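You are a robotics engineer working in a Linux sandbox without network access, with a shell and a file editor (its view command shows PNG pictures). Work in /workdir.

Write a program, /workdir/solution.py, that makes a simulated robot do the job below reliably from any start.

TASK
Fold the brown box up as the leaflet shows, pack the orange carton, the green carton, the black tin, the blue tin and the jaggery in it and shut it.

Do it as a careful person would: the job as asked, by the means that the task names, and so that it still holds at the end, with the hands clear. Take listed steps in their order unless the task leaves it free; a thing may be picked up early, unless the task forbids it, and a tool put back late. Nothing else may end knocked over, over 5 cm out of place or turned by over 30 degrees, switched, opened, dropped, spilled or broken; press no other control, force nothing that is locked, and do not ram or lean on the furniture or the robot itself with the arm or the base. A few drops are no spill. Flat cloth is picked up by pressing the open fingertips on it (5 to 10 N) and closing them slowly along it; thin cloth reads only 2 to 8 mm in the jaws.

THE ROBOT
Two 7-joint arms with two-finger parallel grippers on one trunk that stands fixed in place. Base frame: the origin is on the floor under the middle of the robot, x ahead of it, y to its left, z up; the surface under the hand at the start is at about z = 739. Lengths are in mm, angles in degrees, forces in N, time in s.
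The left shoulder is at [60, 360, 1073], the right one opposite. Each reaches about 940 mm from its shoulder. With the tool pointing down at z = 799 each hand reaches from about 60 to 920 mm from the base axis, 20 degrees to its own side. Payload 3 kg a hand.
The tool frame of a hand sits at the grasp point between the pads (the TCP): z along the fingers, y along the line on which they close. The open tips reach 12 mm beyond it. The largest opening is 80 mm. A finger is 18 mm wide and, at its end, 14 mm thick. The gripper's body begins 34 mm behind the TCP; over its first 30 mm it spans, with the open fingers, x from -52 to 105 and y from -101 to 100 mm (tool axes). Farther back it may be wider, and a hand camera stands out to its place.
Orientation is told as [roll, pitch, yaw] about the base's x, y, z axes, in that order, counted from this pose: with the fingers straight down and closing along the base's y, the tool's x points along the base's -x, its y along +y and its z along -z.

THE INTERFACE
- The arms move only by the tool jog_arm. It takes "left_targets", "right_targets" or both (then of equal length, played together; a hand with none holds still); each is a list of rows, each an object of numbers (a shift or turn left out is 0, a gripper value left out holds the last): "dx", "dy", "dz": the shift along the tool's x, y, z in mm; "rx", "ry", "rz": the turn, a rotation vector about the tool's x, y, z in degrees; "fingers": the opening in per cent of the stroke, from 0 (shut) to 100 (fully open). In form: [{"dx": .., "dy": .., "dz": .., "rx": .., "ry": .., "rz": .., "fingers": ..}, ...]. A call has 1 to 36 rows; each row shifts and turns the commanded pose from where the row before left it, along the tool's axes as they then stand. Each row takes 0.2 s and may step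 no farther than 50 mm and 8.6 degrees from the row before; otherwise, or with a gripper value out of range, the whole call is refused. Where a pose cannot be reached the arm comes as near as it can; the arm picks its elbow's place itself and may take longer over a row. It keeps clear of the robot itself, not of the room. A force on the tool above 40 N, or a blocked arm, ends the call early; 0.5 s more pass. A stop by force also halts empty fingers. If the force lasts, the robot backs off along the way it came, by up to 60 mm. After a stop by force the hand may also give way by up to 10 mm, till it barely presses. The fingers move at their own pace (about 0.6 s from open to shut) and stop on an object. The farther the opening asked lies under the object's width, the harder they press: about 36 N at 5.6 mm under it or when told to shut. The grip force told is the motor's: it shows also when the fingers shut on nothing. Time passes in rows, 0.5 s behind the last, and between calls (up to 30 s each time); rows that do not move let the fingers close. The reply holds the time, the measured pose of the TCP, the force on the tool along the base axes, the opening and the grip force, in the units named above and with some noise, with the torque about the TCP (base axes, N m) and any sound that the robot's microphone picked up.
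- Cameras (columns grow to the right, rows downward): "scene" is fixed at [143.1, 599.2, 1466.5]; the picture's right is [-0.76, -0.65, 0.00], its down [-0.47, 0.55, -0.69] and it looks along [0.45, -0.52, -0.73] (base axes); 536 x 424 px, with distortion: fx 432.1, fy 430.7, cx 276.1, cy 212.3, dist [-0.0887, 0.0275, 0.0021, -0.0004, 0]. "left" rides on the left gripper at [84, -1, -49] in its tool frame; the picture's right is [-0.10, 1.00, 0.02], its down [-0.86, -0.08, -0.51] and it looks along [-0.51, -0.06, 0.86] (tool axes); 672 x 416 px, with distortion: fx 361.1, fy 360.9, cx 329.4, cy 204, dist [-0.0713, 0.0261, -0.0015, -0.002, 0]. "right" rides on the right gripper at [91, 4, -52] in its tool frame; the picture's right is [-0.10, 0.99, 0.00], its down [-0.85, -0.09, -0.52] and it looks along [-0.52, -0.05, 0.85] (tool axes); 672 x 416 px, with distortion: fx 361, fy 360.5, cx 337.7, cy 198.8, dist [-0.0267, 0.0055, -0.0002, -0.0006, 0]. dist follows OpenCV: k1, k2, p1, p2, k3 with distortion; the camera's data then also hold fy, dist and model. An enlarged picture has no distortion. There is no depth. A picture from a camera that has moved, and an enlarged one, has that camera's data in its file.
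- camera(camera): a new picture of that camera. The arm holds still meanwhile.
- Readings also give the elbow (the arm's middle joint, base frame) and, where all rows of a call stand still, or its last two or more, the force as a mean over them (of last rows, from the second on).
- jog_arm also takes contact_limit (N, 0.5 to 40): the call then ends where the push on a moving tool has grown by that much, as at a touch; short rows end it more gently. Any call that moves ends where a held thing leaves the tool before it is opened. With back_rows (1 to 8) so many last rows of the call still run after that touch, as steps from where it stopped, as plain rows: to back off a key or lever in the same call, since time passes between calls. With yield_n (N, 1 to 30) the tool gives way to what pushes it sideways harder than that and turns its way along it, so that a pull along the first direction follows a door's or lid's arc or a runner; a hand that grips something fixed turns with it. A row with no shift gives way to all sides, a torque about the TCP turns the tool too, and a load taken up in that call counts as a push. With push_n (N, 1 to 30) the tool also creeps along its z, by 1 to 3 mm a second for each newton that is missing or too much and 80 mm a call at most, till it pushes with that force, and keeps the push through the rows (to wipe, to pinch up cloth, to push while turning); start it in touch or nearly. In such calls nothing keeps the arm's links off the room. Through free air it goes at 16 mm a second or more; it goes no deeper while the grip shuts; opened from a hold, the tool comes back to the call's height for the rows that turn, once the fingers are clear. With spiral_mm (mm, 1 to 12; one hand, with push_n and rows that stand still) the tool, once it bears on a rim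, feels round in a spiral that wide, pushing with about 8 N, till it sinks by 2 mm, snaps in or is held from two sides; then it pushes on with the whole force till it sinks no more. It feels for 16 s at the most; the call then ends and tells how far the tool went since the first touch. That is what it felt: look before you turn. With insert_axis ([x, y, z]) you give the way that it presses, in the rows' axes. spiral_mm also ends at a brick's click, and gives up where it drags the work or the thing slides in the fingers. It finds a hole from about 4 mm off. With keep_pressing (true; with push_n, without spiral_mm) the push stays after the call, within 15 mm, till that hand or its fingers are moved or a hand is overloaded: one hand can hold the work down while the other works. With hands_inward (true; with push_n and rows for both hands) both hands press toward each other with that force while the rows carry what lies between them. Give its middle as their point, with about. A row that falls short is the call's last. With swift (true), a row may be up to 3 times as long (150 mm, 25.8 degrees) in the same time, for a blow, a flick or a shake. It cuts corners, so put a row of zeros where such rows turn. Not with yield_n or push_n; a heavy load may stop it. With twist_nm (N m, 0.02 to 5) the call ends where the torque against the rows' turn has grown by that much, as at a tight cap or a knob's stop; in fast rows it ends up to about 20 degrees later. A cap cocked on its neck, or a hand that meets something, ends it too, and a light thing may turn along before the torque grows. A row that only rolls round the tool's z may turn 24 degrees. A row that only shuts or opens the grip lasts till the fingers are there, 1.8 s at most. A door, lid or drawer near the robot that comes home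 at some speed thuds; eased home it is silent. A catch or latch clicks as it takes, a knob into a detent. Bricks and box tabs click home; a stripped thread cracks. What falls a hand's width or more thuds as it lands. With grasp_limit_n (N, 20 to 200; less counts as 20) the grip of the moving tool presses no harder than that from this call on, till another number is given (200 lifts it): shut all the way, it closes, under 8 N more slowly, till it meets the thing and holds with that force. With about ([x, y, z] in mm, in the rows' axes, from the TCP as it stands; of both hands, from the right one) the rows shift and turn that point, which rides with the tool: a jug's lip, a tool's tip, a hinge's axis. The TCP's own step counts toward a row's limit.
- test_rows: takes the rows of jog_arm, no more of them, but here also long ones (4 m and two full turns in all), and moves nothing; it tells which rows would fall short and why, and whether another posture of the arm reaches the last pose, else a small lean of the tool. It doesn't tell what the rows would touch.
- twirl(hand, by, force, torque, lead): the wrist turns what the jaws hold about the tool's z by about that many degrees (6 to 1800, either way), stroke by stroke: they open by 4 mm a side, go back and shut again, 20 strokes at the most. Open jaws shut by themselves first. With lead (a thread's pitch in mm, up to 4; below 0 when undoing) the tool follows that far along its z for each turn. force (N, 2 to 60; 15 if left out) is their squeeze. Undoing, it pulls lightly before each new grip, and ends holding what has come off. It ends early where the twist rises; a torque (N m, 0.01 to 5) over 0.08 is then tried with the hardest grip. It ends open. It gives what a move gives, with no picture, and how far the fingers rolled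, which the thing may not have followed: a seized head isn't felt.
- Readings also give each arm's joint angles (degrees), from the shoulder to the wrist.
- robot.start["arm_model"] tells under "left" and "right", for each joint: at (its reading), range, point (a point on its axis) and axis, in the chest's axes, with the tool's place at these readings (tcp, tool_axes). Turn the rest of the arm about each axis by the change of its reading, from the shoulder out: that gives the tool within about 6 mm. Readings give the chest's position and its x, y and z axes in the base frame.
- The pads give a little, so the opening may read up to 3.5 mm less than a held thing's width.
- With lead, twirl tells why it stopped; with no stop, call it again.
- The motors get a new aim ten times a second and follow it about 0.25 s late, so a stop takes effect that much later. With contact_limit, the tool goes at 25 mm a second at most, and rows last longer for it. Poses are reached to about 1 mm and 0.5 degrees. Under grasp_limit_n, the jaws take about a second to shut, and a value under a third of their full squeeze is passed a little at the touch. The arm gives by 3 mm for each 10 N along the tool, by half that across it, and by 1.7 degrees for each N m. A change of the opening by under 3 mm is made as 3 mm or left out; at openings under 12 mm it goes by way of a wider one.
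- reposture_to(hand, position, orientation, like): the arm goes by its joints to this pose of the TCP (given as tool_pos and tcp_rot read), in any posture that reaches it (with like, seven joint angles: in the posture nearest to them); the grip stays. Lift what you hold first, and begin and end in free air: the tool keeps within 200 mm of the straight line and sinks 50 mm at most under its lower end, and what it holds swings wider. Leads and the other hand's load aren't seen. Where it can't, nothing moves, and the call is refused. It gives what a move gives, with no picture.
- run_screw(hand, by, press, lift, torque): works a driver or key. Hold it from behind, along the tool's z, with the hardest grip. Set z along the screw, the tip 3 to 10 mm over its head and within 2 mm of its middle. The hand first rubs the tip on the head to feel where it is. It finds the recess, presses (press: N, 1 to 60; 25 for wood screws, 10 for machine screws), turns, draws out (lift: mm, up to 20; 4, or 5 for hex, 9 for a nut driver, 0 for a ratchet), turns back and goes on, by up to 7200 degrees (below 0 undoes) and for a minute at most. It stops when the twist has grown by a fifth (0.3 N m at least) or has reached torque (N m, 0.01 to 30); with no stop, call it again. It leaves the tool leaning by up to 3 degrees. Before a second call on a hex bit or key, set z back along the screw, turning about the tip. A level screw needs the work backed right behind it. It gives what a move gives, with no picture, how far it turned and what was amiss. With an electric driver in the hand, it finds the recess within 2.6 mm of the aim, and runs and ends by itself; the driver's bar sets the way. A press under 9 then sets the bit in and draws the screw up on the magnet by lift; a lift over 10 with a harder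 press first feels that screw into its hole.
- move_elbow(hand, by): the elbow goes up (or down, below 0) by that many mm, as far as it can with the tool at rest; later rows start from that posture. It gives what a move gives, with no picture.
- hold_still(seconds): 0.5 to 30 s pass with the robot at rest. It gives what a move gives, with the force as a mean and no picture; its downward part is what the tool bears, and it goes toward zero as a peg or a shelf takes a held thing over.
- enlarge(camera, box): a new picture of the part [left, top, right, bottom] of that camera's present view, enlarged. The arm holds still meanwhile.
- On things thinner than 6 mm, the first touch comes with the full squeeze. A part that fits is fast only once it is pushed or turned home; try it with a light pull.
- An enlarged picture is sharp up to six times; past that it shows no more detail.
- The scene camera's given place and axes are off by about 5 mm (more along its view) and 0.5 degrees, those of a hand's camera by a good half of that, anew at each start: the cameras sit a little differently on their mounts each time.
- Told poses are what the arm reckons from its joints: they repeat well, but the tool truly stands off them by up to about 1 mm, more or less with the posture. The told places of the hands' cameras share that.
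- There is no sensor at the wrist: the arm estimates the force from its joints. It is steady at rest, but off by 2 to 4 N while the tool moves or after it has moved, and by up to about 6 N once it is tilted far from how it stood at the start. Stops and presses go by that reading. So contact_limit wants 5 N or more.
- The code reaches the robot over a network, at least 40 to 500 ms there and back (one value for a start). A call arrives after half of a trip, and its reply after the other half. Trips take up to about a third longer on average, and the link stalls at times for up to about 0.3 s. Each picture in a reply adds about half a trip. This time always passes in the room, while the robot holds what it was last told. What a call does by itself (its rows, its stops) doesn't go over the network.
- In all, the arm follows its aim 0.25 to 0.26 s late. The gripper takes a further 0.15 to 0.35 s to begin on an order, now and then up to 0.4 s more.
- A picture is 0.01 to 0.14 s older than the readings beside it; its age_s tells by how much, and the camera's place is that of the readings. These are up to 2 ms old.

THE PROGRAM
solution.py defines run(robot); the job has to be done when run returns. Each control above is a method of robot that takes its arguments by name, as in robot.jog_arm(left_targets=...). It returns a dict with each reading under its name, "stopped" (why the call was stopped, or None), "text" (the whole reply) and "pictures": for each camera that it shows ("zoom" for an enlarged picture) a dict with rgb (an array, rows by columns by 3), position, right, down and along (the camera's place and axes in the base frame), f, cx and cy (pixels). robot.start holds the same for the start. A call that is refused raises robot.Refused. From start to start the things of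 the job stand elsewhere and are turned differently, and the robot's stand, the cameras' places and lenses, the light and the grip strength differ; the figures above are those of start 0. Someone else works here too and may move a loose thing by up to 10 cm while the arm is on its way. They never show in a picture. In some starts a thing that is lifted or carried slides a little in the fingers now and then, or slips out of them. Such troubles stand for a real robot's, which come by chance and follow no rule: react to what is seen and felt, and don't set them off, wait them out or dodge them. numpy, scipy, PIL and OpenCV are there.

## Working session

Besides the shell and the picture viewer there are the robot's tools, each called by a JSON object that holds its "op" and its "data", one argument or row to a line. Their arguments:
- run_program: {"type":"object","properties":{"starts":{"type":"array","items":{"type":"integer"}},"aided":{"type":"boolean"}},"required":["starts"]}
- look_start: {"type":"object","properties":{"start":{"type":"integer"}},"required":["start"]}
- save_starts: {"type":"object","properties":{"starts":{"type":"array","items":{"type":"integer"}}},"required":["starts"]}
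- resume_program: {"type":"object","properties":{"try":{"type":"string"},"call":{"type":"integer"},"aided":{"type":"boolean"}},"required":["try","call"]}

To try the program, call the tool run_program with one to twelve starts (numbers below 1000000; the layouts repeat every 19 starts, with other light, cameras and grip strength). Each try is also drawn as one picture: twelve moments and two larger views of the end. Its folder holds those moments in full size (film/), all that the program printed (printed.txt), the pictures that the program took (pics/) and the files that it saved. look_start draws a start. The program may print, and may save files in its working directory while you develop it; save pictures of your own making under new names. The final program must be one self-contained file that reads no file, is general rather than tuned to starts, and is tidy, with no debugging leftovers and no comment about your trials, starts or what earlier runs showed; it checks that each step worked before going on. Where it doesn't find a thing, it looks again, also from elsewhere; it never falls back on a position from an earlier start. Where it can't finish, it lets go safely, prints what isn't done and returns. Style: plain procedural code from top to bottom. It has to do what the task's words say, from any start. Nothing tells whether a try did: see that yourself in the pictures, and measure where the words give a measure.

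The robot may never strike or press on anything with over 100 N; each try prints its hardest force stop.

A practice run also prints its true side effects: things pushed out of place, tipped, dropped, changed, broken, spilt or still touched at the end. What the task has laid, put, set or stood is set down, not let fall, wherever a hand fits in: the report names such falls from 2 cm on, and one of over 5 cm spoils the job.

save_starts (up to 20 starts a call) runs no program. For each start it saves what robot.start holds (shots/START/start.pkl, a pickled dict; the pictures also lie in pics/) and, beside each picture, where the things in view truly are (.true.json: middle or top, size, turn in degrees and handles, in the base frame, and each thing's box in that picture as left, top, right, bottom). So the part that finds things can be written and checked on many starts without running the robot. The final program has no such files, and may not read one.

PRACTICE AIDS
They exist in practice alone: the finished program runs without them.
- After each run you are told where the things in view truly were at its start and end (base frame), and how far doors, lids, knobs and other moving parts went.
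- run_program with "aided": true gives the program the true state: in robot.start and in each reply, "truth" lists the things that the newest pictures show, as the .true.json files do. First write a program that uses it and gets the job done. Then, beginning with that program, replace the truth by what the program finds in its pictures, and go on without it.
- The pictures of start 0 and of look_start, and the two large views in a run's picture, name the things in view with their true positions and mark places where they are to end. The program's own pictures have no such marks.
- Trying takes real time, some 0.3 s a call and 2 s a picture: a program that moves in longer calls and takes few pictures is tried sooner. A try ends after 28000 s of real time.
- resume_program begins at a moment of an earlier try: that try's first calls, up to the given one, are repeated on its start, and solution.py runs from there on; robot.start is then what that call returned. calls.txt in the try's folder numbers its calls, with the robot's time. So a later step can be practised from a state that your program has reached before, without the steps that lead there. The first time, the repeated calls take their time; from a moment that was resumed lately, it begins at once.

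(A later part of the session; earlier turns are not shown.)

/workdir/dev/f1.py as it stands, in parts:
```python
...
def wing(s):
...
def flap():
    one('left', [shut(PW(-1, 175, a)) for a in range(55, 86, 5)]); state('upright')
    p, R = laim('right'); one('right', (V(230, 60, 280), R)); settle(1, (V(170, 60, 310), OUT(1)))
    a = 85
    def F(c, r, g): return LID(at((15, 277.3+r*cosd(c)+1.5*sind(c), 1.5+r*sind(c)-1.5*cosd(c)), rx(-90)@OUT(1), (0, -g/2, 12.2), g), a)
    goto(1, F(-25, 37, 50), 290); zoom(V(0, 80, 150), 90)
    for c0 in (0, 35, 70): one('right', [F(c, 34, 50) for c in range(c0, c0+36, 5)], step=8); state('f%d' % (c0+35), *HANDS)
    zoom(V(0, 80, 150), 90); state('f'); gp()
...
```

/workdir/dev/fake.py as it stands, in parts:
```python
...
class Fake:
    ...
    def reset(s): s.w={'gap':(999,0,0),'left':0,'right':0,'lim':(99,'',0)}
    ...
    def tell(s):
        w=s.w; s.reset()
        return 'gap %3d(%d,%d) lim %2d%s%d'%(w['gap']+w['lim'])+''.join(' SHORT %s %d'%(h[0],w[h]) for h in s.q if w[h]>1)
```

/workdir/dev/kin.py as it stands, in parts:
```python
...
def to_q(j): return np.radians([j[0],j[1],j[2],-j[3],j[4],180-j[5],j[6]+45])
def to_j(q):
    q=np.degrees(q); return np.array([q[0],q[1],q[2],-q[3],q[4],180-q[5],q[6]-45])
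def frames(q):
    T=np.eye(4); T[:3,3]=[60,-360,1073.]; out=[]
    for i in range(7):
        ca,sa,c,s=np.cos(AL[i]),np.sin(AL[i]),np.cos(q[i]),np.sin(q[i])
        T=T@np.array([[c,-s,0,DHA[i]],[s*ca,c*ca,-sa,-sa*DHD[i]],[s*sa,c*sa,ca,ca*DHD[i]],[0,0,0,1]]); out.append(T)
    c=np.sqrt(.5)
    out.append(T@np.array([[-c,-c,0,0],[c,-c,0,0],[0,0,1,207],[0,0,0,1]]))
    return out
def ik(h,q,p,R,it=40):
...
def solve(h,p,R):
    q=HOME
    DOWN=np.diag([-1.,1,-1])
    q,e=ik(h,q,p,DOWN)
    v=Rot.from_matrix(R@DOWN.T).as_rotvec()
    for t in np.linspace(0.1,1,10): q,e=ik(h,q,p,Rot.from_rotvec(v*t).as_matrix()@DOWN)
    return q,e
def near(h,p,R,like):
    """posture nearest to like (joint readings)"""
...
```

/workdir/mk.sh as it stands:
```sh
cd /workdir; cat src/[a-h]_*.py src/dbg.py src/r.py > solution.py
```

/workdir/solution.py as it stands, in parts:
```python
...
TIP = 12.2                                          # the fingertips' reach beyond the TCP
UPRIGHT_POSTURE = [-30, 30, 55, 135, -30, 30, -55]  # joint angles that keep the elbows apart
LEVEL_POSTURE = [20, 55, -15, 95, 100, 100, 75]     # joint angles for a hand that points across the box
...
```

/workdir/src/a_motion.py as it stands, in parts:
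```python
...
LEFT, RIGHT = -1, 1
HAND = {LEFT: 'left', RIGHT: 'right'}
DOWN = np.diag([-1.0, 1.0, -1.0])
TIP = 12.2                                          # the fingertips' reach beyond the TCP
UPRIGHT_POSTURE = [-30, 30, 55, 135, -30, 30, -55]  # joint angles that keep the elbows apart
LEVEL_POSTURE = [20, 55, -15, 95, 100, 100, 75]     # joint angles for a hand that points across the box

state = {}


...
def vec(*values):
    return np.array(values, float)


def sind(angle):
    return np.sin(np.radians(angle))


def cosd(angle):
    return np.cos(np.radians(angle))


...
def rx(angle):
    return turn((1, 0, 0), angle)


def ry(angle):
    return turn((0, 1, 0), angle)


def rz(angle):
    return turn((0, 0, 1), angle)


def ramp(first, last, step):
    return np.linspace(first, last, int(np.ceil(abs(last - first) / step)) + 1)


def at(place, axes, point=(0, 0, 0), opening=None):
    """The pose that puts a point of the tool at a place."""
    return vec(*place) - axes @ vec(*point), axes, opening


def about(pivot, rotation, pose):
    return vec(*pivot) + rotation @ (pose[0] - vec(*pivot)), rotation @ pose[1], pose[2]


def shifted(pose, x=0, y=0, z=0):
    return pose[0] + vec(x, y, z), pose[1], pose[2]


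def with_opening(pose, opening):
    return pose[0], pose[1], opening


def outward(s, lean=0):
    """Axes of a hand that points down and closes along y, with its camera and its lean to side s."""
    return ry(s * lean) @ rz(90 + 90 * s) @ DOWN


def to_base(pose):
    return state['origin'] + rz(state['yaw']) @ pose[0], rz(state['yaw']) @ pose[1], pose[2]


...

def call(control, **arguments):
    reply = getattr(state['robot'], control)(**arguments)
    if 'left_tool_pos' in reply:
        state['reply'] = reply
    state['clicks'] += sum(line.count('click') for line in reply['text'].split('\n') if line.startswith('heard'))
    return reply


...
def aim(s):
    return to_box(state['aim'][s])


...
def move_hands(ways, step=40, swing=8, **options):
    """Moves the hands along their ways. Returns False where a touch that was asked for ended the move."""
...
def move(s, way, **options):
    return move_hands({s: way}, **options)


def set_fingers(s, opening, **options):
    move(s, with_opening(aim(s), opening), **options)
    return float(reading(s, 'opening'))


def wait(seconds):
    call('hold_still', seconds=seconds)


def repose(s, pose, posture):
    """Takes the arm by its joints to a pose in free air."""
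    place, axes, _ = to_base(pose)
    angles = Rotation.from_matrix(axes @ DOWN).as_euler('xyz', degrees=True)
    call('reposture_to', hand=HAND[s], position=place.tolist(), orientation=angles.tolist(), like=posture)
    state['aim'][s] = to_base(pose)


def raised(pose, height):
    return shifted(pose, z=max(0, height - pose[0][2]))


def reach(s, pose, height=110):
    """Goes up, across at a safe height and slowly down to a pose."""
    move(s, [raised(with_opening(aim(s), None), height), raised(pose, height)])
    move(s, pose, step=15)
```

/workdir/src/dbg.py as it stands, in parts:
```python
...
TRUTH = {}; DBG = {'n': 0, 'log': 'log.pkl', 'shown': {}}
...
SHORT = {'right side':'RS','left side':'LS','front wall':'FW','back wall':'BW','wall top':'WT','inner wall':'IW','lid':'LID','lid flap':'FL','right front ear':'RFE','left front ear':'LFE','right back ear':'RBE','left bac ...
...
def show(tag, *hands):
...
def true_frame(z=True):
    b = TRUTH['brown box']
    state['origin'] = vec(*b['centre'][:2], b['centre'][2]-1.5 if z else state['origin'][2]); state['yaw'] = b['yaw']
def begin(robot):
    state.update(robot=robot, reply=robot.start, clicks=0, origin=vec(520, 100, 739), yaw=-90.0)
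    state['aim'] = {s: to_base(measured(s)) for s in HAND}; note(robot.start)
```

View /workdir/pics/m.png

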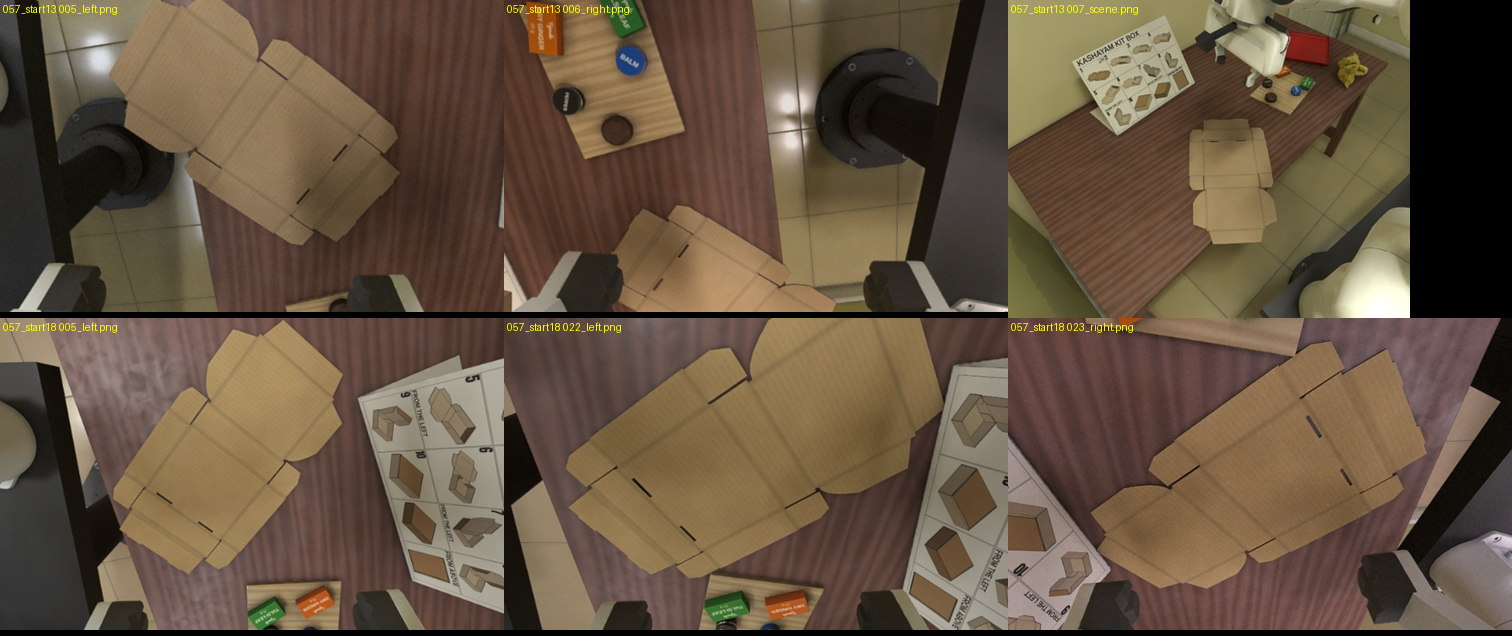

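```bash
cd /workdir; for r in 048 049; do sed -n '/^def job/,$p' runs/${r}_start16/solution.py; cat runs/${r}_start16/printed.txt; done; cat runs/047_start16/printed.txt runs/045_start16/printed.txt | cut -c1-170
```

```text
def job():
    boxframe(); locate()
    for z in (8, 6, 4, 2, 0):
        one('right', at((51, -75.7, z), OUT(1), (0, 0, 12.2), 16), step=2); state('down', 'right')
    one('right', at((51, -75.7, 15), OUT(1), (0, 0, 12.2), 16), step=5); state('up', 'right')
    clear(1); locate(); state('end'); zoom(V(-50, -70, 20), 30)
3 down: r(50.3,-75.3,21.0)F(1,1,3)g16.3 box(0,0,1)y-85t0 RFE=90 FW=90 IW=108 WT=70 RS=90 LS=90 RBE=-28 LBE=-32 RW=1 LFE=90
4 down: r(49.9,-75.0,20.9)F(2,-0,8)g16.3
5 down: r(49.8,-74.9,20.9)F(3,-2,13)g16.3
6 down: r(49.8,-74.7,20.9)F(6,-4,18)g16.3
7 down: r(49.8,-74.6,20.8)F(7,-5,23)g16.3
8 up: r(50.9,-76.3,24.8)F(-0,-1,-1)g16.3
11 end:
def job():
    boxframe(); locate()
    P = lambda z, g: at((51, -75.7, z), OUT(1), (0, 0, 12.2), g)
    for z, g in ((9.5, 16), (9.5, 9.5), (6, 9.5), (2, 9.5), (2, 0), (-1, 0), (2, 16), (15, 16)):
        one('right', [P(z, g)]*3, step=2); state('z%d' % z, 'right'); print(S['last']['right_finger_force'], [l for l in S['last']['text'].split('\n') if not l.startswith(('left','right','chest','clock'))])
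    clear(1); locate(); state('end'); zoom(V(-50, -70, 20), 30)
3 z9: r(50.3,-75.9,20.9)F(0,-0,2)g16.3 box(0,0,1)y-85t0 RFE=90 FW=90 IW=108 WT=70 RS=90 LS=90 RBE=-28 LBE=-32 RW=1 LFE=90
0.0 []
4 z9: r(50.1,-76.0,20.9)F(1,0,2)g12.2 IW=109
0.0 []
5 z6: r(49.9,-76.0,20.9)F(1,-2,9)g10.3
6.4 []
6 z2: r(49.7,-76.0,20.9)F(4,-5,19)g10.6
5.9 []
7 z2: r(49.6,-76.0,20.9)F(5,-6,20)g9.9
28.8 []
8 z-1: r(49.2,-75.7,20.1)F(5,-5,26)g9.1 box(-1,1,1)y-85t0 IW=105 WT=76
28.0 []
   sound: heard: click, click
9 z2: r(49.2,-74.8,18.7)F(2,-1,14)g16.3 IW=90 WT=89
0.1 ['heard: click, click']
10 z15: r(50.3,-76.2,25.6)F(1,-0,-2)g16.3 box(0,1,1)y-85t0 FW=89 WT=90
0.0 []
13 end: box(0,0,1)y-85t0
3 c66: r(50.3,-67.1,22.2)F(-1,-1,3)g28.5 box(0,0,1)y-85t0 RFE=90 IW=57 WT=98 FW=90 RS=90 LFE=91 LS=90 RBE=-28 LBE=-32
4 close: r(50.8,-75.0,21.8)F(2,2,10)g12.9 box(1,-1,1)y-85t0 IW=105 WT=70 LFE=90
5 pinch: r(51.3,-76.2,21.5)F(0,-0,6)g9.1 box(1,-0,1)y-85t0 IW=109 WT=71
6 open: r(51.5,-76.3,21.5)F(-0,-0,-1)g40.3 box(1,-1,1)y-85t0 IW=108 WT=70
9 end: box(0,0,1)y-85t0
10 side: r(77.4,0.0,37.8)F(6,-0,3)g59.7 box(0,0,1)y-86t0 LS=16 RS=136 RBE=-2 RFE=-2 LW=1 RW=1
11 side: r(74.5,0.2,34.8)F(9,-5,11)g59.7 RS=142 RBE=-13 RFE=-13
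12 side: r(72.3,0.2,31.8)F(9,-5,15)g59.7 box(0,1,1)y-86t0 RS=147 RBE=-28 RFE=-28
14 side: l(-40.3,0.9,17.0)F(-5,-3,15)g74.9 r(70.2,0.3,28.8)F(5,-2,8)g59.7 RS=153 RBE=-54 RFE=-54
15 off: RS=91 RBE=-28 RFE=-28
24 side: l(-77.9,0.2,38.1)F(-7,1,4)g60.0 box(0,0,1)y-86t0 LS=136 LBE=-2 LFE=-2
25 side: l(-74.9,0.3,35.0)F(-8,-1,11)g60.0 LS=142 LBE=-14 LFE=-14
26 side: l(-72.3,0.2,31.6)F(-10,-3,19)g60.0 LS=148 LBE=-29 LFE=-29
28 side: l(-70.3,0.2,28.1)F(-5,2,7)g60.0 r(39.9,21.2,16.8)F(2,-1,15)g75.2 LS=155 LBE=-60 LFE=-60
29 off: LS=92 LBE=-32 LFE=-32
   FORCE stopped in row 12 (right hand): the force on the tool passed its limit at 73 N (the readin
38 stopped: box(3,4,1)y-85t0 LS=81 LFE=-29 LW=0 BW=-1 LID=1 STOP
```

```bash
cd /workdir && cat > dev/layout.py <<'E'
import numpy as np, sys, itertools
from scipy.optimize import minimize
from multiprocessing import Pool
SZ={'c':(22.5,37.5),'t':23.5,'j':28}
def rect(c,a,hx,hy,off=0):
    u=np.array([np.cos(a),np.sin(a)]); v=np.array([-u[1],u[0]])
    return np.array([c+u*(off+i*hx)+v*j*hy for i,j in((1,1),(-1,1),(-1,-1),(1,-1))])
def rr(A,B):
    best=-1e9
    for P,Q in((A,B),(B,A)):
        for k in range(4):
            e=P[(k+1)%4]-P[k]; n=np.array([e[1],-e[0]])/np.hypot(*e); best=max(best,((Q-P[k])@n).min())
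    return best
def rc(A,c,r):
    m=A.mean(0); u=(A[0]-A[1])/2; v=(A[1]-A[2])/2; hu,hv=np.hypot(*u),np.hypot(*v)
    d=np.array([abs((c-m)@u)/hu-hu,abs((c-m)@v)/hv-hv]); return np.hypot(*np.maximum(d,0))+min(d.max(),0)-r
def dist(a,b):
    if isinstance(a,tuple) and isinstance(b,tuple): return np.hypot(*(a[0]-b[0]))-a[1]-b[1]
    if isinstance(a,tuple): return rc(b,*a)
    if isinstance(b,tuple): return rc(a,*b)
    return rr(a,b)
def cons(x,order):
    out=[]; done=[]
    for k,t in enumerate(order):
        c,a=x[3*k:3*k+2],x[3*k+2]/50
        if t=='c': s=rect(c,a,*SZ[t]); w=22.5; P=s
        else: s=(c,SZ[t]); w=SZ[t]; P=c+np.array([[w,w],[-w,-w]])
        out+=[*(83-abs(P[:,0])),*(P[:,1]+66),*(71-P[:,1])]
        out+=[dist(s,d) for d in done]
        for g in(-1,1):
            F=rect(c,a,8,9,g*(w+2.5+8)); out+=[dist(F,d) for d in done]
            F=rect(c,a,12,10,g*(w+2.5+12)); out+=[*(90-abs(F[:,0])),*(F[:,1]+71),*(73-F[:,1])]
        out+=[*(128-rect(c,a,100,18)[:,1])]
        done.append(s)
    return np.array(out)-x[-1]
def go(a):
    order,seed=a; r=np.random.default_rng(seed)
    x=np.r_[np.c_[r.uniform(-55,55,5),r.uniform(-40,40,5),r.uniform(-80,80,5)].ravel(),-20]
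    s=minimize(lambda x:-x[-1],x,method='SLSQP',constraints={'type':'ineq','fun':cons,'args':(order,)},options={'maxiter':70})
    return s.x[-1]+cons(s.x,order).min(),order,s.x
if __name__=='__main__':
    O=sorted(set(map(''.join,itertools.permutations('ccttj'))))
    with Pool(2) as p: R=p.map(go,[(o,i*100+k) for i,o in enumerate(O) for k in range(8)])
    for m,o,x in sorted(R,key=lambda r:-r[0])[:6]: print('%.1f'%m,o,[(round(x[3*k]),round(x[3*k+1]),round(np.degrees(x[3*k+2]/50))) for k in range(5)])
E
time OMP_NUM_THREADS=1 timeout 560 python dev/layout.py
```

```text
0.1 jtcct [(-30, -38, 17), (40, 47, 0), (-12, 25, -12), (44, -22, -33), (-59, 23, -90)]
0.0 tjctc [(-12, 47, 10), (37, -38, -26), (-23, -24, -48), (-59, 5, 66), (39, 25, -59)]
-0.0 ccttj [(-40, -24, -52), (42, 0, 80), (39, 48, -5), (21, -43, 7), (-36, 43, 23)]
-0.4 tcjct [(-50, -27, 130), (-41, 34, 0), (29, 40, -12), (41, -29, 0), (-4, -21, -90)]
-0.5 jcttc [(-28, -38, -23), (41, -28, 1), (40, 48, -180), (-60, 1, 76), (-10, 24, -10)]
-0.5 cttjc [(-29, -25, -47), (18, -43, 22), (-9, 48, 167), (-55, 19, 68), (44, 12, -33)]
real	2m4.527s
user	3m54.065s
sys	0m0.196s
```

```bash
cd /workdir && cat > src/e_tray.py <<'E'
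# ---------------------------------------------------------------- folding the tray

def heel(s, x, y, z, lean, opening=60):
    """The outer edge of the fingertips at a place on side s."""
    return at((s * x, y, z), outward(s, lean), (9, 0, TIP), opening)


def toe(s, x, y, z, lean, up=0):
    """The inner flank of the fingers, so far up from their tips, at a place on side s."""
    return at((s * x, y, z), outward(s, lean), (-9, 0, TIP - up), 60)


def hold_down(s, x, y, lean=15):
    reach(s, heel(s, x, y, 12, lean, 75))
    move(s, heel(s, x, y, -2.5, lean, 75), step=3)


def crease_right_side():
    """Holds the right side down and lifts the blank by its left edge, so that the right side stays a little raised."""
    def edge(angle, radius, z=0):
        return at((91.5 - radius * cosd(angle), 15, z + radius * sind(angle)), ry(-2.5) @ rz(90) @ DOWN, (0, 35, TIP), 70)

    hold_down(RIGHT, 118, 15)
    reach(LEFT, edge(0, 243, 15))
    move(LEFT, [edge(0, 243, 5), edge(0, 239), edge(0, 234), edge(0, 227)])
    move(LEFT, [edge(angle, 227) for angle in ramp(1, 36, 1)])
    wait(5)
    move(LEFT, [edge(angle, 227) for angle in ramp(35, 10, 2)] + [edge(10, 245)])


def crease_left_side():
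    """Holds the left side down and lifts the blank by its raised right edge."""
    def edge(angle):
        return toe(RIGHT, 228 * cosd(angle) - 91.5, 15, 228 * sind(angle), min(3 + 3 * angle, 34 - 0.4 * angle), min(5 + angle, 12))

    hold_down(LEFT, 118, 15)
    reach(RIGHT, heel(RIGHT, 175, 15, 1.5, 12))
    move(RIGHT, [edge(angle) for angle in (3, 4, 6, 8, *ramp(10, 50, 4))], step=12)
    wait(5)
    move(RIGHT, [edge(angle) for angle in ramp(50, 10, 4)] + [heel(RIGHT, 190, 15, 30, 20)])


def fold_side(s, extra):
    """Bends a side well past upright, so that it springs back to upright."""
    def push(angle):
        up = min(13, 6.5 + angle / 10)
        radius, up, lead = (50.2, up, 2) if angle < 65 else (50.2 - up, 0, 0)
        x, z = on_face(angle, radius)
        return toe(s, 91.5 + x - lead, 0, 1.5 + z, np.interp(angle, (15, 28, 90, 140), (12, 25, 25, 15)), up)

    hold_down(-s, 45, 10 - 10 * s)
    reach(s, heel(s, 175, 0, 1.5, 12))
    move(s, [push(angle) for angle in ramp(15, 160 + extra, 5)], step=8)
    wait(SETTING_TIME)
    move(s, [push(angle) for angle in ramp(160, 70, 10)] + [heel(s, 150, 0, 40, 20)])


def fold_ear(hand, s, end, extra):
    """Sweeps an ear inward with shut fingers. end is -1 at the front and +1 at the back."""
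    corners = np.array([(x, k * y, z) for x in (-9, 9) for k in (-1, 1) for y, z in ((14, TIP), (19, -10))])

    def push(angle):
        along, normal = vec(-s * sind(angle), end * cosd(angle), 0), vec(s * cosd(angle), end * sind(angle), 0)
        axes = ry(s * np.interp(angle, (60, 120), (14, 0))) @ rx(np.interp(angle, (0, 60, 90, 120), (0, 10, 10, 0)) * (end < 0)) @ outward(hand)
        body = corners @ axes.T
        place = (vec(s * 91.5, end * 75.8, np.interp(angle, (0, 90, 130), (7, 8, 12)) - body[:, 2].min())
                 + (np.interp(angle, (20, 90), (52, 42)) - TIP * axes[:, 2] @ along) * along + (1.5 - (body @ normal).min()) * normal)
        return place, axes, 0

    last = 155 + extra
    reach(hand, push(-55))
    move(hand, [push(angle) for angle in ramp(-45, last, 7)])
    wait(SETTING_TIME)
    move(hand, [push(angle) for angle in ramp(last, 70, 12)] + [shifted(push(70), z=50)])


def side_grip(y, z, roll, pitch=0, opening=0):
    """The right hand on the right side wall, with the box tipped forward by pitch."""
    return about((0, -80, 0.5), rx(pitch), at((91.5, y, z), rx(roll) @ rz(-90) @ DOWN, (0, 0, TIP), opening))


def take_side(*grip):
    reach(RIGHT, side_grip(*grip, opening=40))
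    require(set_fingers(RIGHT, 0) > 1, 'the side wall is not between the fingers')


def crease_front():
    """Tips the box forward over the front crease, so that the front wall stays a little raised."""
    grip = (-42, 9, 0)
    take_side(*grip)
    move(RIGHT, [side_grip(*grip, pitch) for pitch in ramp(6, 42, 6)])
    wait(5)
    move(RIGHT, [side_grip(*grip, pitch) for pitch in ramp(42, 0, 7)])
    set_fingers(RIGHT, 40)


def raise_front():
    """Lifts the front wall upright and bends its upper half inward."""
    def push(y, z, roll, up=0):
        return at((53, y, z), rx(roll) @ outward(RIGHT), (0, 25, TIP - up), 50)

    def lift(angle):
        radius = np.interp(angle, (40, 70), (103, 106))
        return push(-79 - radius * cosd(angle) - 1.5 * sind(angle), radius * sind(angle),
                    np.interp(angle, (50, 90), (18, 5)), np.clip((radius * sind(angle) - 6) / 0.95, 0, 15))

    def bend(angle):
        return push(-80.5 + 38 * sind(angle), 52 + 36 * cosd(angle), 5)

    reach(RIGHT, push(-205, 6, 18))
    move(RIGHT, [lift(angle) for angle in ramp(10, 90, 4)] + [bend(angle) for angle in ramp(10, 90, 10)], step=8)
    wait(3)
    move(RIGHT, [bend(angle) for angle in ramp(80, 30, 10)] + [push(-110, 80, 5), push(-125, 75, 5), push(-125, 115, 5)])


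def roll_front():
    """Rolls the inner wall down over the ears and presses its tabs into their slots."""
    def inner_finger(y, z, opening):
        return at((51, y, z), outward(RIGHT), (0, -opening / 2, TIP), opening)

    def roll(angle):
        y, z = on_face(angle, np.interp(angle, (0, 66), (32, 46)))
        return inner_finger(y - 72.5, 51.3 - z, y + 9)

    def astride(z, opening):
        return at((51, -75.7, z), outward(RIGHT), (0, 0, TIP), opening)

    reach(RIGHT, inner_finger(-150, 62, 50), 125)
    move(RIGHT, [inner_finger(y, z, 50) for y, z in ((-110, 64), (-80, 66), (-60, 64), (-42, 54))]
         + [roll(angle) for angle in ramp(0, 30, 5)], step=5)
    withdraw(LEFT)
    move(RIGHT, [roll(angle) for angle in ramp(30, 66, 4)] + [inner_finger(gap - 80.5, 9.5, gap) for gap in ramp(25, 10, 3)])
    set_fingers(RIGHT, 0, grasp_limit_n=20)
    move(RIGHT, astride(1, 0), step=2)
    set_fingers(RIGHT, 16, grasp_limit_n=200)
    move(RIGHT, [astride(15, 16), astride(25, 30)], step=4)


E
cat > src/f_lid.py <<'E'
# ---------------------------------------------------------------- folding the lid

def on_lid(pose, wall, lid=0, pitch=0):
    """A pose given on the flat lid, once the back wall and the lid are bent so far and the box is tipped forward."""
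    return about((0, -80, 0.5), rx(pitch), about((0, 79, 1.5), rx(wall - pitch), about((0, 129.2, 1.5), rx(lid), pose)))


def beside_lid(s, x, z, opening, pad=-1, swing=0):
    """A hand that points across the flat lid, with the tip of its lower (-1) or upper (+1) pad at x and z over the card."""
    axes = ry(-s * swing) @ np.array([[0, 1, 0], [0, 0, -s], [-s, 0, 0]], float).T
    return at((s * x, 227, 1.5 + z), axes, (0, -s * pad * opening / 2, TIP), opening)


def raise_back():
    """Tips the box forward to get a finger under the lid, and carries the back wall upright."""
    grip = (-45, 16, 5)
    carry = beside_lid(LEFT, 92, -1.5, 30)
    take_side(*grip)
    move(RIGHT, [side_grip(*grip, pitch) for pitch in ramp(5, 35, 5)])
    move(LEFT, (vec(-230, 60, 220), outward(LEFT), 60))
    repose(LEFT, on_lid(beside_lid(LEFT, 200, -30, 60), 35, pitch=35), LEVEL_POSTURE)
    move(LEFT, [on_lid(pose, 35, pitch=35) for pose in (beside_lid(LEFT, 92, -30, 60), carry)], step=15)
    stages = [(np.interp(k, (0, 7, 14), (35, 56, 95)), max(0, 35 - 5 * k)) for k in range(15)]
    move_hands({LEFT: [on_lid(carry, wall, pitch=pitch) for wall, pitch in stages], RIGHT: [side_grip(*grip, pitch) for _, pitch in stages]})
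    wait(SETTING_TIME)
    move(LEFT, [on_lid(carry, wall) for wall in ramp(90, LID_SLOPE, 5)] + [on_lid(beside_lid(LEFT, 100, -1.5, 3), LID_SLOPE)])
    require(set_fingers(LEFT, 0) > 1, 'the lid is not between the fingers')
    set_fingers(RIGHT, 40)
    move(RIGHT, [shifted(aim(RIGHT), z=85), (vec(250, 30, 220), outward(RIGHT), 60)])
    repose(RIGHT, on_lid(beside_lid(RIGHT, 220, 40, 60), LID_SLOPE), LEVEL_POSTURE)


def wing_push(s, angle, wall=LID_SLOPE):
    """The upper finger on the outside of a wing; past square, the lower finger backs the lid."""
    if angle < 90:
        return on_lid(beside_lid(s, 87 + on_face(angle, 41)[0], 41 * sind(angle) - 8, 50, 1), wall)
    x, z = on_face(angle, 33)
    return on_lid(beside_lid(s, 87 + x, z, z + np.interp(angle, (95, 115), (17, 2)), 1), wall)


def bend_wing(s):
    """Cranks a wing up by its faces, then pushes it on well past square and keeps it there."""
    def crank(angle):
        x, z = on_face(angle, 23)
        return with_opening(on_lid(beside_lid(s, 87 + x, z, 3, swing=angle), LID_SLOPE), 0)

    move(s, [on_lid(beside_lid(s, x, -30, 60), LID_SLOPE) for x in (150, 110)], step=15)
    require(set_fingers(s, 0) > 1, 'a wing is not between the fingers')
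    move(s, [crank(angle) for angle in ramp(4, 68, 4)])
    wait(5)
    move(s, [crank(angle) for angle in ramp(68, 32, 4)])
    set_fingers(s, 30)
    move(s, [shifted(aim(s), *-30 * aim(s)[1][:, 2]), on_lid(beside_lid(s, 140, 13, 50, 1), LID_SLOPE)], step=15)
    move(s, [wing_push(s, angle) for angle in (*ramp(30, 140, 5), 147, WING_BEND)], step=8)


def free_wing(s):
    way = [wing_push(s, angle) for angle in ramp(WING_BEND, 75, 8)]
    move(s, way + [on_lid(beside_lid(s, x, 28, 55, 1), LID_SLOPE) for x in (150, 200)], step=20)


def bend_flap():
    """Cranks the flap square while the left hand holds the lid steep by its wing."""
    def crank(angle, back=0, opening=0):
        grip = at((20, 297 + back, 1.5), rx(-90) @ outward(RIGHT), (0, 0, TIP), opening)
        return on_lid(about((0, 277.3, 1.5), rx(angle), grip), FLAP_SLOPE)

    move(LEFT, [wing_push(LEFT, WING_BEND, wall) for wall in ramp(LID_SLOPE, FLAP_SLOPE, 4)])
    move(RIGHT, (vec(230, 60, 280), aim(RIGHT)[1], 50))
    repose(RIGHT, (vec(170, 60, 310), outward(RIGHT), 50), UPRIGHT_POSTURE)
    move(RIGHT, crank(0, 60, 50))
    move(RIGHT, crank(0, 0, 50), step=10)
    require(set_fingers(RIGHT, 0) > 1, 'the flap is not between the fingers')
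    move(RIGHT, [crank(angle) for angle in ramp(4, 92, 4)])
    wait(3)
    move(RIGHT, [crank(angle) for angle in ramp(92, 48, 5)])
    set_fingers(RIGHT, 50)
    move(RIGHT, [crank(48, 50, 50), raised(crank(15, 70, 50), 290)], step=20)
    withdraw(RIGHT)
    move(LEFT, [wing_push(LEFT, WING_BEND, wall) for wall in ramp(FLAP_SLOPE, LID_SLOPE, 4)])


def leave_lid(s):
    move(s, (vec(s * 250, 60, 220), aim(s)[1], 80))
    repose(s, (vec(s * 210, 60, 280), outward(s), 80), UPRIGHT_POSTURE)


def fold_lid():
    raise_back(); peek('back')
    bend_wing(RIGHT); peek('rw')
    set_fingers(LEFT, 60)
    bend_wing(LEFT); peek('lw')
    free_wing(RIGHT); peek('rfree')
    bend_flap(); peek('flap')
    free_wing(LEFT)
    leave_lid(LEFT)


# ---------------------------------------------------------------- shutting

def astride_corner(flap, lid):
    """The right hand with one fingertip on the lid and the other on the flap."""
    y, z = on_face(flap, 24)
    rear, front = vec(10, 239, 0), vec(10, 277.3 + y, 1.5 + z)
    opening = np.linalg.norm(front - rear)
    axes = rx(np.degrees(np.arctan2(front[2], front[1] - rear[1])) - 180) @ outward(RIGHT)
    return on_lid(at(rear, axes, (0, -opening / 2, TIP), opening), 90, lid)


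def lid_press(lid, roll, opening):
    """The rear fingertip of the right hand on the lid."""
    return at(on_lid((vec(10, 239, 0), DOWN, None), 90, lid)[0], rx(roll) @ outward(RIGHT), (0, -opening / 2, TIP), opening)


def shut_lid():
    def prop(x, wall, lid=0):
        behind = 21 * abs(sind(wall + lid)) + 9 * abs(cosd(wall + lid))
        return at(on_lid((vec(-x, 250, -behind), DOWN, None), wall, lid)[0], on_lid(beside_lid(LEFT, 0, 0, 0), 90)[1], (0, 0, TIP), 0)

    def backstop(y, z):
        return at((0, y, z), rx(-25) @ rz(-90) @ DOWN, (-9, 0, TIP), 70)

    low = min(state['folds']['back wall'] + state['folds']['lid'] * 0.7, 80) - 8
    move(LEFT, (vec(-230, 60, 220), outward(LEFT), 0))
    repose(LEFT, prop(200, 55), LEVEL_POSTURE)
    move(LEFT, [prop(130, low), prop(62, low)], step=20)
    move(LEFT, [prop(62, wall) for wall in ramp(low, 90, 4)] + [prop(62, 90, lid) for lid in ramp(4, 48, 4)]); peek('over')
    reach(RIGHT, shifted(lid_press(48, -25, 80), z=15), 240)
    move(RIGHT, lid_press(48, -25, 80), step=5); peek('on')
    move(LEFT, [prop(62, 90, 42), prop(130, 90, 42), prop(230, 90, 42)], step=25)
    move(RIGHT, [lid_press(lid, roll, 80) for lid, roll in ((54, -20), (60, -10))], step=5); peek('L60')
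    leave_lid(LEFT)
    move(RIGHT, astride_corner(70, 60), step=5, swing=4)
    move(LEFT, shifted(backstop(130, 200), x=-150))
    reach(LEFT, backstop(110, 45), 130)
    move(LEFT, backstop(78.5, 45), step=6); peek('stop')
    move(RIGHT, [astride_corner(flap, 62) for flap in ramp(80, 118, 8)], step=5, swing=4); peek('c')
    for l in (70, 73, 76): move(RIGHT, astride_corner(118, l), step=4); peek('L%d' % l)
    opening = aim(RIGHT)[2]
    move(RIGHT, [lid_press(lid, roll, opening) for lid, roll in ((78, 15), (80, 5), (82, 0), (89.5, -3))], step=3, swing=3); peek('shut')
    wait(SETTING_TIME)
    move(LEFT, [backstop(110, 50), backstop(130, 130), shifted(backstop(130, 200), x=-150)])


E
python - <<'E'
s=open('/workdir/src/a_motion.py').read()
s=s.replace("state = {}\n","""SETTING_TIME = 8                                    # how long a crease is held bent, so that it takes a set
LID_SLOPE, FLAP_SLOPE = 55, 76                      # how steep the lid stands while its wings and its flap are bent
WING_BEND = 156

state = {}
""")
s=s.replace("def to_base(pose)",'''def on_face(angle, radius):
    """Along and across the flat card: a point on the outer face of a panel that is bent by angle."""
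    return radius * cosd(angle) + 1.5 * sind(angle), radius * sind(angle) - 1.5 * cosd(angle)


def to_base(pose)''')
s=s.replace("def call(control",'''def require(condition, trouble):
    if not condition:
        raise RuntimeError(trouble)


def call(control''')
s+='''def survey_pose(s):
    return vec(s * 140, 50, 280), outward(s), 80


def withdraw(s):
    """Lifts a hand out of the work and takes it to where its camera overlooks the box."""
    here = with_opening(aim(s), None)
    if np.linalg.norm(here[0] - survey_pose(s)[0]) > 20:
        move(s, [shifted(here, z=10), shifted(here, z=25), raised(shifted(here, z=25), 140), survey_pose(s)])
        repose(s, survey_pose(s), UPRIGHT_POSTURE)


'''
open('/workdir/src/a_motion.py','w').write(s)
E
cat >> src/dbg.py <<'E'
def mark(t): pass
def _project(pic, P):
    d = np.asarray(P, float) - pic['position']
    return vec(pic['cx'], pic['cy'])+pic['f']*vec(d@pic['right'], d@pic['down'])/(d@pic['along'])
def peek(tag, P=(0, 60, 70), half=85):
    if 'scene' not in DBG: DBG['scene'] = state['robot'].start['pictures'].get('scene') or call('camera', camera='scene')['pictures']['scene']
    u, v = _project(DBG['scene'], to_base((vec(*P), DOWN, 0))[0])
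    call('enlarge', camera='scene', box=[int(max(0,u-half*1.26)), int(max(0,v-half)), int(min(535,u+half*1.26)), int(min(423,v+half))]); show(tag, *HAND); mark(tag)
def true_folds(): state['folds'] = {n[10:]: t['now'] for n, t in TRUTH.items() if 'now' in t}
E
cat > src/r.py <<'E'
def survey(tag, first=RIGHT):
    withdraw(first); withdraw(-first); DBG['tag'] = tag
    for s in HAND: call('camera', camera=HAND[s])
    DBG['tag'] = None; show(tag); true_frame(False); true_folds(); mark(tag)
def job():
    survey('flat')
    crease_right_side(); survey('cr')
    crease_left_side(); survey('cl', LEFT)
    for s in (RIGHT, LEFT): fold_side(s, 0); survey('side', s)
    for s in (LEFT, RIGHT): hold_down(LEFT, 108, 200); fold_ear(RIGHT, s, -1, 0); survey('fe')
    crease_front(); survey('cf')
    hold_down(LEFT, 45, 90, 18); raise_front(); roll_front(); survey('front')
    hold_down(LEFT, 108, 200); fold_ear(RIGHT, RIGHT, 1, 2); survey('rbe')
    take_side(-45, 16, 5); fold_ear(LEFT, LEFT, 1, 2); set_fingers(RIGHT, 40); survey('lbe', LEFT)
    fold_lid(); survey('lid')
    shut_lid(); survey('end', LEFT)
def slide(goal, yaw):
    grip = at((0, -72.35, -0.5), rx(-30) @ rz(90) @ DOWN, (-9, 0, TIP), 72)
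    reach(LEFT, shifted(grip, z=12)); move(LEFT, grip, step=3); show('slots', LEFT)
    state['origin'], state['yaw'] = vec(*goal, state['origin'][2]), yaw
    move(LEFT, grip, step=10, swing=3); show('slid', LEFT)
def run(robot):
    begin(robot)
    try:
        move_hands({s: [(vec(s*230, 0, 380), rz(90+45*s)@DOWN, 80), (vec(s*230, 0, 450), outward(s, -5), 80)] for s in HAND})
        for s in HAND: repose(s, aim(s), UPRIGHT_POSTURE)
        for c in ('left', 'right', 'scene'): call('camera', camera=c)
        true_frame(); slide((470, 165), -76)
        job()
    except RuntimeError as e: print('FAILED', str(e)[:80]); peek('stop')
E
sh mk.sh; cat > dev/dry.py <<'E'
import sys; sys.path.insert(0,'/workdir'); sys.path.insert(0,'/workdir/dev')
import io, contextlib
from fake import *
import solution as m
from multiprocessing import Pool
def go(a):
    m.DBG['log']='/dev/null'; f=Fake((a[0],a[1],740),a[2]); out=[]
    def mark(t):
        w=f.w; s=f.tell()
        if w['gap'][0]<30 or w['lim'][0]<8 or 'SHORT' in s: out.append(t+' '+s)
    m.mark=mark; m.require=lambda *a: None
    m.true_folds=lambda: m.state.update(folds={'back wall':44,'lid':2})
    with contextlib.redirect_stdout(io.StringIO()):
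        m.begin(f); m.true_frame(); m.move_hands({s:(m.vec(s*190,0,300),m.rz(90+45*s)@m.DOWN,60) for s in m.HAND}); m.withdraw(1); m.withdraw(-1); f.reset(); eval(sys.argv[2] if len(sys.argv)>2 else 'job()', vars(m))
    return '%s %s'%(a,' | '.join(out))
if __name__=='__main__':
    with Pool(2) as p: print('\n'.join(p.map(go,eval(sys.argv[1]))))
E
time OMP_NUM_THREADS=1 python dev/dry.py "[(470,165,-76),(520,113,-86),(440,200,-76),(525,170,-80)]"
```

```text
(470, 165, -76) side gap  22(8,8) lim 20l4 | side gap  22(8,8) lim 13l4 | fe gap  -4(5,8) lim 29l4 | front gap  -7(5,6) lim 28l4 | lbe gap   7(5,7) lim 26l4 | rw gap 150(8,8) lim  3r5 | lw gap 107(8,8) lim  0l5 SHORT l 5 | flap gap  62(8,8) lim -11r4 SHORT r 34 | on gap  29(8,8) lim 25l4 | L60 gap  26(8,8) lim 26l4 | stop gap -15(5,7) lim 27l4 | c gap -12(5,7) lim 57r2 | L70 gap   7(5,7) lim 59r4 | shut gap  -1(5,6) lim 52r2 | end gap  25(5,6) lim 29l4
(520, 113, -86) side gap  22(8,8) lim 32l4 | side gap  22(8,8) lim 26l4 | fe gap -12(5,7) lim 30r2 | front gap  22(5,6) lim 35r4 | lbe gap  18(8,8) lim 42l4 | rw gap 150(8,8) lim  0r5 SHORT r 2 | flap gap  62(8,8) lim -10r4 SHORT r 21 | on gap  29(8,8) lim 40l4 | L60 gap  26(8,8) lim 42l4 | stop gap -17(5,7) lim 41l2 | c gap -14(5,7) lim 45l2 | L70 gap   4(5,7) lim 45l2 | shut gap  -5(5,6) lim 45l2 | end gap  16(5,6) lim 42l2
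(440, 200, -76) cl gap  19(5,8) lim 12l4 | side gap  10(5,6) lim 14l4 | side gap  17(5,6) lim  8l4 | fe gap   3(5,8) lim 23l4 | front gap -18(5,7) lim 22l4 | lbe gap -10(5,6) lim 21l4 | rw gap 150(8,8) lim  0r5 SHORT r 2 | lw gap 107(8,8) lim  1l5 | flap gap -49(8,6) lim -24r4 SHORT r 451 | on gap  29(8,8) lim 22l4 | L60 gap  26(8,8) lim 24l4 | stop gap -21(5,6) lim 23l4 | c gap  -9(5,6) lim 52l4 | L70 gap  11(5,7) lim 52l4 | shut gap   2(8,8) lim 50r2 | end gap  25(5,6) lim 23l4
(525, 170, -80) side gap  22(8,8) lim 29l4 | side gap  22(8,8) lim 24l4 | fe gap  -8(5,7) lim 15r4 | front gap  10(5,6) lim 40l4 | lbe gap  16(5,7) lim 38l4 | flap gap  62(8,8) lim -9r4 SHORT r 65 | on gap  29(8,8) lim 37l4 | L60 gap  26(8,8) lim 39l4 | stop gap -18(5,6) lim 40l4 | c gap -13(5,7) lim 51l2 | L70 gap   5(5,7) lim 51l2 | shut gap  -7(5,6) lim 47r2 | end gap  16(5,6) lim 40l4/workdir/solution.py:561: UserWarning: Gimbal lock detected. Setting third angle to zero since it is not possible to uniquely determine all angles.
  shut_lid(); survey('end', LEFT)
/workdir/solution.py:561: UserWarning: Gimbal lock detected. Setting third angle to zero since it is not possible to uniquely determine all angles.
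  shut_lid(); survey('end', LEFT)
/workdir/solution.py:106: UserWarning: Gimbal lock detected. Setting third angle to zero since it is not possible to uniquely determine all angles.
  reply = getattr(state['robot'], control)(**arguments)
/workdir/solution.py:106: UserWarning: Gimbal lock detected. Setting third angle to zero since it is not possible to uniquely determine all angles.
  reply = getattr(state['robot'], control)(**arguments)

real	0m5.557s
user	0m9.615s
sys	0m0.206s
```

```bash
cd /workdir && python - <<'E'
s=open('src/f_lid.py').read()
s=s.replace("grip = at((20, 297 + back, 1.5), rx(-90) @ outward(RIGHT), (0, 0, TIP), opening)","grip = at((35, 297, 1.5), rx(-90) @ outward(RIGHT, 28), (0, 0, TIP + back), opening)")
s=s.replace("behind = 21 * abs(sind(wall + lid)) + 9 * abs(cosd(wall + lid))","behind = 21 * abs(cosd(wall + lid - 70)) + 9 * abs(sind(wall + lid - 70))")
s=s.replace("on_lid(beside_lid(LEFT, 0, 0, 0), 90)[1]","on_lid(beside_lid(LEFT, 0, 0, 0), 70)[1]")
open('src/f_lid.py','w').write(s)
import re
for f in ('a_motion','f_lid','r'):
    s=open('src/%s.py'%f).read()
    s=re.sub(r'repose\((\w+), (.*), UPRIGHT_POSTURE\)',r'repose(\1, \2, UPRIGHT_POSTURE[\1])',s)
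    s=s.replace("UPRIGHT_POSTURE = [-30, 30, 55, 135, -30, 30, -55]  #","UPRIGHT_POSTURE = {LEFT: [-30, 30, 55, 135, -30, 30, -55], RIGHT: [-30, 30, 55, 135, -30, 30, -55]}  #")
    open('src/%s.py'%f,'w').write(s)
E
sh mk.sh; cat > dev/fam.py <<'E'
import sys; sys.path.insert(0,'/workdir'); sys.path.insert(0,'/workdir/dev')
from fake import *
import solution as m
def family(h,p,R,q=None,n=14,d=.22):
    if q is None: q,e=solve(h,p,R)
    out=[]; prev=np.array([-1,0,1,0,0,0,0.])
    for k in range(n):
        out.append(to_j(q)); F=frames(q); E=F[7]
        J=np.array([np.r_[np.cross(T[:3,2],E[:3,3]-T[:3,3])/300,T[:3,2]] for T in F[:7]]).T
        v=np.linalg.svd(J)[2][-1]; prev=v=v*np.sign(v@prev); q,e=ik(h,q+d*v,p,R)
    return out
if __name__=='__main__':
    m.state.update(origin=m.vec(480,165,739),yaw=-76)
    for s in m.HAND:
        p,R,_=m.to_base(m.survey_pose(s)); h=m.HAND[s]; print(h,to_j(near(h,p,R,m.UPRIGHT_POSTURE[s])[0]).round())
        for k,j in enumerate(family(h,p,R)): print(k,j.round(), frames(to_q(j))[3][:3,3].round())
E
python dev/fam.py
```

```text
left [-23. -17.  29. 143.  10.  52. -78.]
0 [ 12. -15.  -6. 144.  -2.  52. -68.] [  58. -369. 1399.]
1 [  3. -15.   3. 144.   1.  52. -71.] [  56. -356. 1400.]
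2 [ -5. -15.  11. 144.   4.  52. -73.] [  55. -344. 1399.]
3 [-14. -16.  20. 143.   7.  52. -75.] [  54. -330. 1398.]
4 [-22. -17.  28. 143.  10.  52. -78.] [  53. -315. 1396.]
5 [-30. -19.  36. 143.  14.  53. -80.] [  52. -299. 1394.]
6 [-39. -21.  44. 143.  18.  54. -84.] [  51. -280. 1389.]
7 [-46. -24.  51. 143.  23.  55. -87.] [  50. -258. 1383.]
8 [-53. -28.  57. 142.  28.  57. -91.] [  50. -231. 1373.]
9 [-59. -33.  62. 142.  34.  60. -96.] [  51. -202. 1359.]
10 [ -65.  -39.   66.  141.   40.   64. -100.] [  54. -171. 1339.]
11 [ -69.  -46.   69.  140.   46.   69. -105.] [  58. -139. 1313.]
12 [ -73.  -54.   71.  139.   52.   74. -109.] [  65. -110. 1283.]
13 [ -76.  -62.   71.  138.   58.   80. -113.] [  74.  -84. 1247.]
right [ -9.  30.  56. 100. -28.  65. -48.]
0 [ 10.  22.  32. 101. -13.  61. -57.] [ 232. -284. 1340.]
1 [  3.  24.  41. 100. -18.  62. -54.] [ 243. -297. 1336.]
2 [ -4.  27.  49. 100. -23.  63. -51.] [ 255. -310. 1330.]
3 [ -9.  31.  57. 100. -28.  65. -48.] [ 270. -325. 1321.]
4 [-14.  36.  64.  99. -35.  68. -44.] [ 285. -340. 1309.]
5 [-18.  41.  71.  98. -41.  71. -41.] [ 302. -355. 1292.]
6 [-20.  48.  77.  98. -48.  75. -37.] [ 319. -369. 1272.]
7 [-22.  54.  82.  97. -55.  80. -34.] [ 335. -381. 1248.]
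8 [-22.  61.  88.  96. -62.  85. -32.] [ 350. -389. 1221.]
9 [-22.  69.  93.  96. -68.  91. -29.] [ 362. -393. 1192.]
10 [-21.  76.  98.  95. -75.  96. -28.] [ 373. -393. 1162.]
11 [-20.  83. 103.  95. -82. 102. -27.] [ 380. -389. 1131.]
12 [-18.  90. 109.  95. -88. 109. -26.] [ 385. -382. 1101.]
13 [-15.  96. 114.  95. -95. 115. -27.] [ 386. -370. 1073.]
```

```bash
cd /workdir && cat > dev/scan.py <<'E'
import sys; sys.path.insert(0,'/workdir'); sys.path.insert(0,'/workdir/dev')
import io, contextlib, warnings; warnings.simplefilter('ignore')
from fam import *
from multiprocessing import Pool
POS=[(470,165,-76),(520,113,-82),(445,200,-76),(525,170,-80),(450,120,-76)]
def go(code):
    W={}
    for a in POS:
        m.DBG['log']='/dev/null'; f=Fake((a[0],a[1],740),a[2]); seen=[]
        def mark(t):
            w=f.w; f.reset(); seen.append(t); t+="'"*(seen.count(t)-1)
            o=W.setdefault(t,[(999,),(99,),0]); W[t]=[min(o[0],w['gap']),min(o[1],w['lim']),max(o[2],w['left'],w['right'])]
        m.mark=mark; m.require=lambda *a: None
        m.true_folds=lambda: m.state.update(folds={'back wall':44,'lid':2})
        with contextlib.redirect_stdout(io.StringIO()):
            m.begin(f); m.true_frame(); m.move_hands({s:(m.vec(s*190,0,300),m.rz(90+45*s)@m.DOWN,60) for s in m.HAND}); exec(code[0],vars(m)); m.withdraw(1); m.withdraw(-1); f.reset(); exec(code[1],vars(m))
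    return code[0]+' :: '+' '.join(t+('[g%d %d-%d]'%g if g[0]<15 else '')+('[lim%d %s%d]'%l if l[0]<6 else '')+('[SHORT%d]'%s if s>1 else '') for t,(g,l,s) in W.items() if g[0]<15 or l[0]<6 or s>1)
def scan(codes,job='job()'):
    with Pool(2) as p: print('\n'.join(p.map(go,[(c,job) for c in codes])))
E
cat > /tmp/s.py <<'E'
import sys; sys.path.insert(0,'/workdir/dev')
from scan import *
m.state.update(origin=m.vec(480,165,739),yaw=-76)
p,R,_=m.to_base(m.survey_pose(-1)); L=family('left',p,R,d=-.22)
p,R,_=m.to_base(m.survey_pose(1)); Q=family('right',p,R)
scan(['UPRIGHT_POSTURE={-1:%s,1:%s}'%(L[i].round().astype(int).tolist(),Q[j].round().astype(int).tolist()) for i in (7,9,11) for j in (3,6,9)])
E
OMP_NUM_THREADS=1 python /tmp/s.py
```

```text
UPRIGHT_POSTURE={-1:[68, -30, -59, 142, -30, 58, -47],1:[-9, 31, 57, 100, -28, 65, -48]} :: cl[lim4 l1] side[lim0 l1][SHORT64] side'[lim0 l1][SHORT13] fe[g-6 5-8] front[lim5 l1] lbe[lim0 l1] rw[lim0 r5] lw[lim0 l5][SHORT20] flap[lim0 r6][SHORT177] stop[g-10 5-7] c[g-7 5-7] L70[g10 5-7] shut[g2 8-8]
UPRIGHT_POSTURE={-1:[68, -30, -59, 142, -30, 58, -47],1:[-20, 48, 77, 98, -48, 75, -37]} :: cl[lim4 l1] side[lim0 l1][SHORT64] side'[lim0 l1][SHORT13] fe[g-6 5-8] front[lim5 l1] lbe[lim0 l1] rw[lim0 r5] lw[lim0 l5][SHORT20] flap[lim0 r5][SHORT40] stop[g-10 5-7] c[g-7 5-7] L70[g10 5-7] shut[g2 8-8]
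UPRIGHT_POSTURE={-1:[68, -30, -59, 142, -30, 58, -47],1:[-22, 69, 93, 96, -68, 91, -29]} :: cl[lim1 r2] side[lim0 l1][SHORT64] side'[lim0 l1][SHORT13] fe[g-6 5-8] front[lim5 l1] rbe[lim4 r2] lbe[lim0 l1] rw[lim0 r5] lw[lim0 l5][SHORT20] flap[lim0 r5][SHORT41] stop[g-10 5-7] c[g-7 5-7] L70[g10 5-7] shut[g2 8-8]
UPRIGHT_POSTURE={-1:[79, -42, -67, 141, -42, 65, -37],1:[-9, 31, 57, 100, -28, 65, -48]} :: cr[lim0 l1] side[lim4 l1] fe[g-3 5-7] rw[lim0 r5] lw[lim0 l5][SHORT20] flap[lim0 r6][SHORT177] stop[g-6 5-7] c[g-3 5-7] L70[g14 5-7] shut[g2 8-8]
UPRIGHT_POSTURE={-1:[79, -42, -67, 141, -42, 65, -37],1:[-20, 48, 77, 98, -48, 75, -37]} :: cr[lim0 l1] side[lim4 l1] fe[g-3 5-7] rw[lim0 r5] lw[lim0 l5][SHORT20] flap[lim0 r5][SHORT40] stop[g-6 5-7] c[g-3 5-7] L70[g14 5-7] shut[g2 8-8]
UPRIGHT_POSTURE={-1:[79, -42, -67, 141, -42, 65, -37],1:[-22, 69, 93, 96, -68, 91, -29]} :: cr[lim0 l1] cl[lim1 r2] side[lim4 l1] fe[g-3 5-7] rbe[lim4 r2] rw[lim0 r5] lw[lim0 l5][SHORT20] flap[lim0 r5][SHORT41] stop[g-6 5-7] c[g-3 5-7] L70[g14 5-7] shut[g2 8-8]
UPRIGHT_POSTURE={-1:[87, -56, -71, 139, -54, 76, -29],1:[-9, 31, 57, 100, -28, 65, -48]} :: fe[g0 5-7] rw[lim0 r5] lw[lim0 l5][SHORT20] flap[lim0 r6][SHORT177] stop[g-2 5-7] c[g1 5-7] shut[g2 8-8]
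UPRIGHT_POSTURE={-1:[87, -56, -71, 139, -54, 76, -29],1:[-20, 48, 77, 98, -48, 75, -37]} :: fe[g0 5-7] rw[lim0 r5] lw[lim0 l5][SHORT20] flap[lim0 r5][SHORT40] stop[g-2 5-7] c[g1 5-7] shut[g2 8-8]
UPRIGHT_POSTURE={-1:[87, -56, -71, 139, -54, 76, -29],1:[-22, 69, 93, 96, -68, 91, -29]} :: cl[lim1 r2] side[lim4 r2] fe[g0 5-7] rbe[lim4 r2] rw[lim0 r5] lw[lim0 l5][SHORT20] flap[lim0 r5][SHORT41] stop[g-2 5-7] c[g1 5-7] shut[g2 8-8]
```

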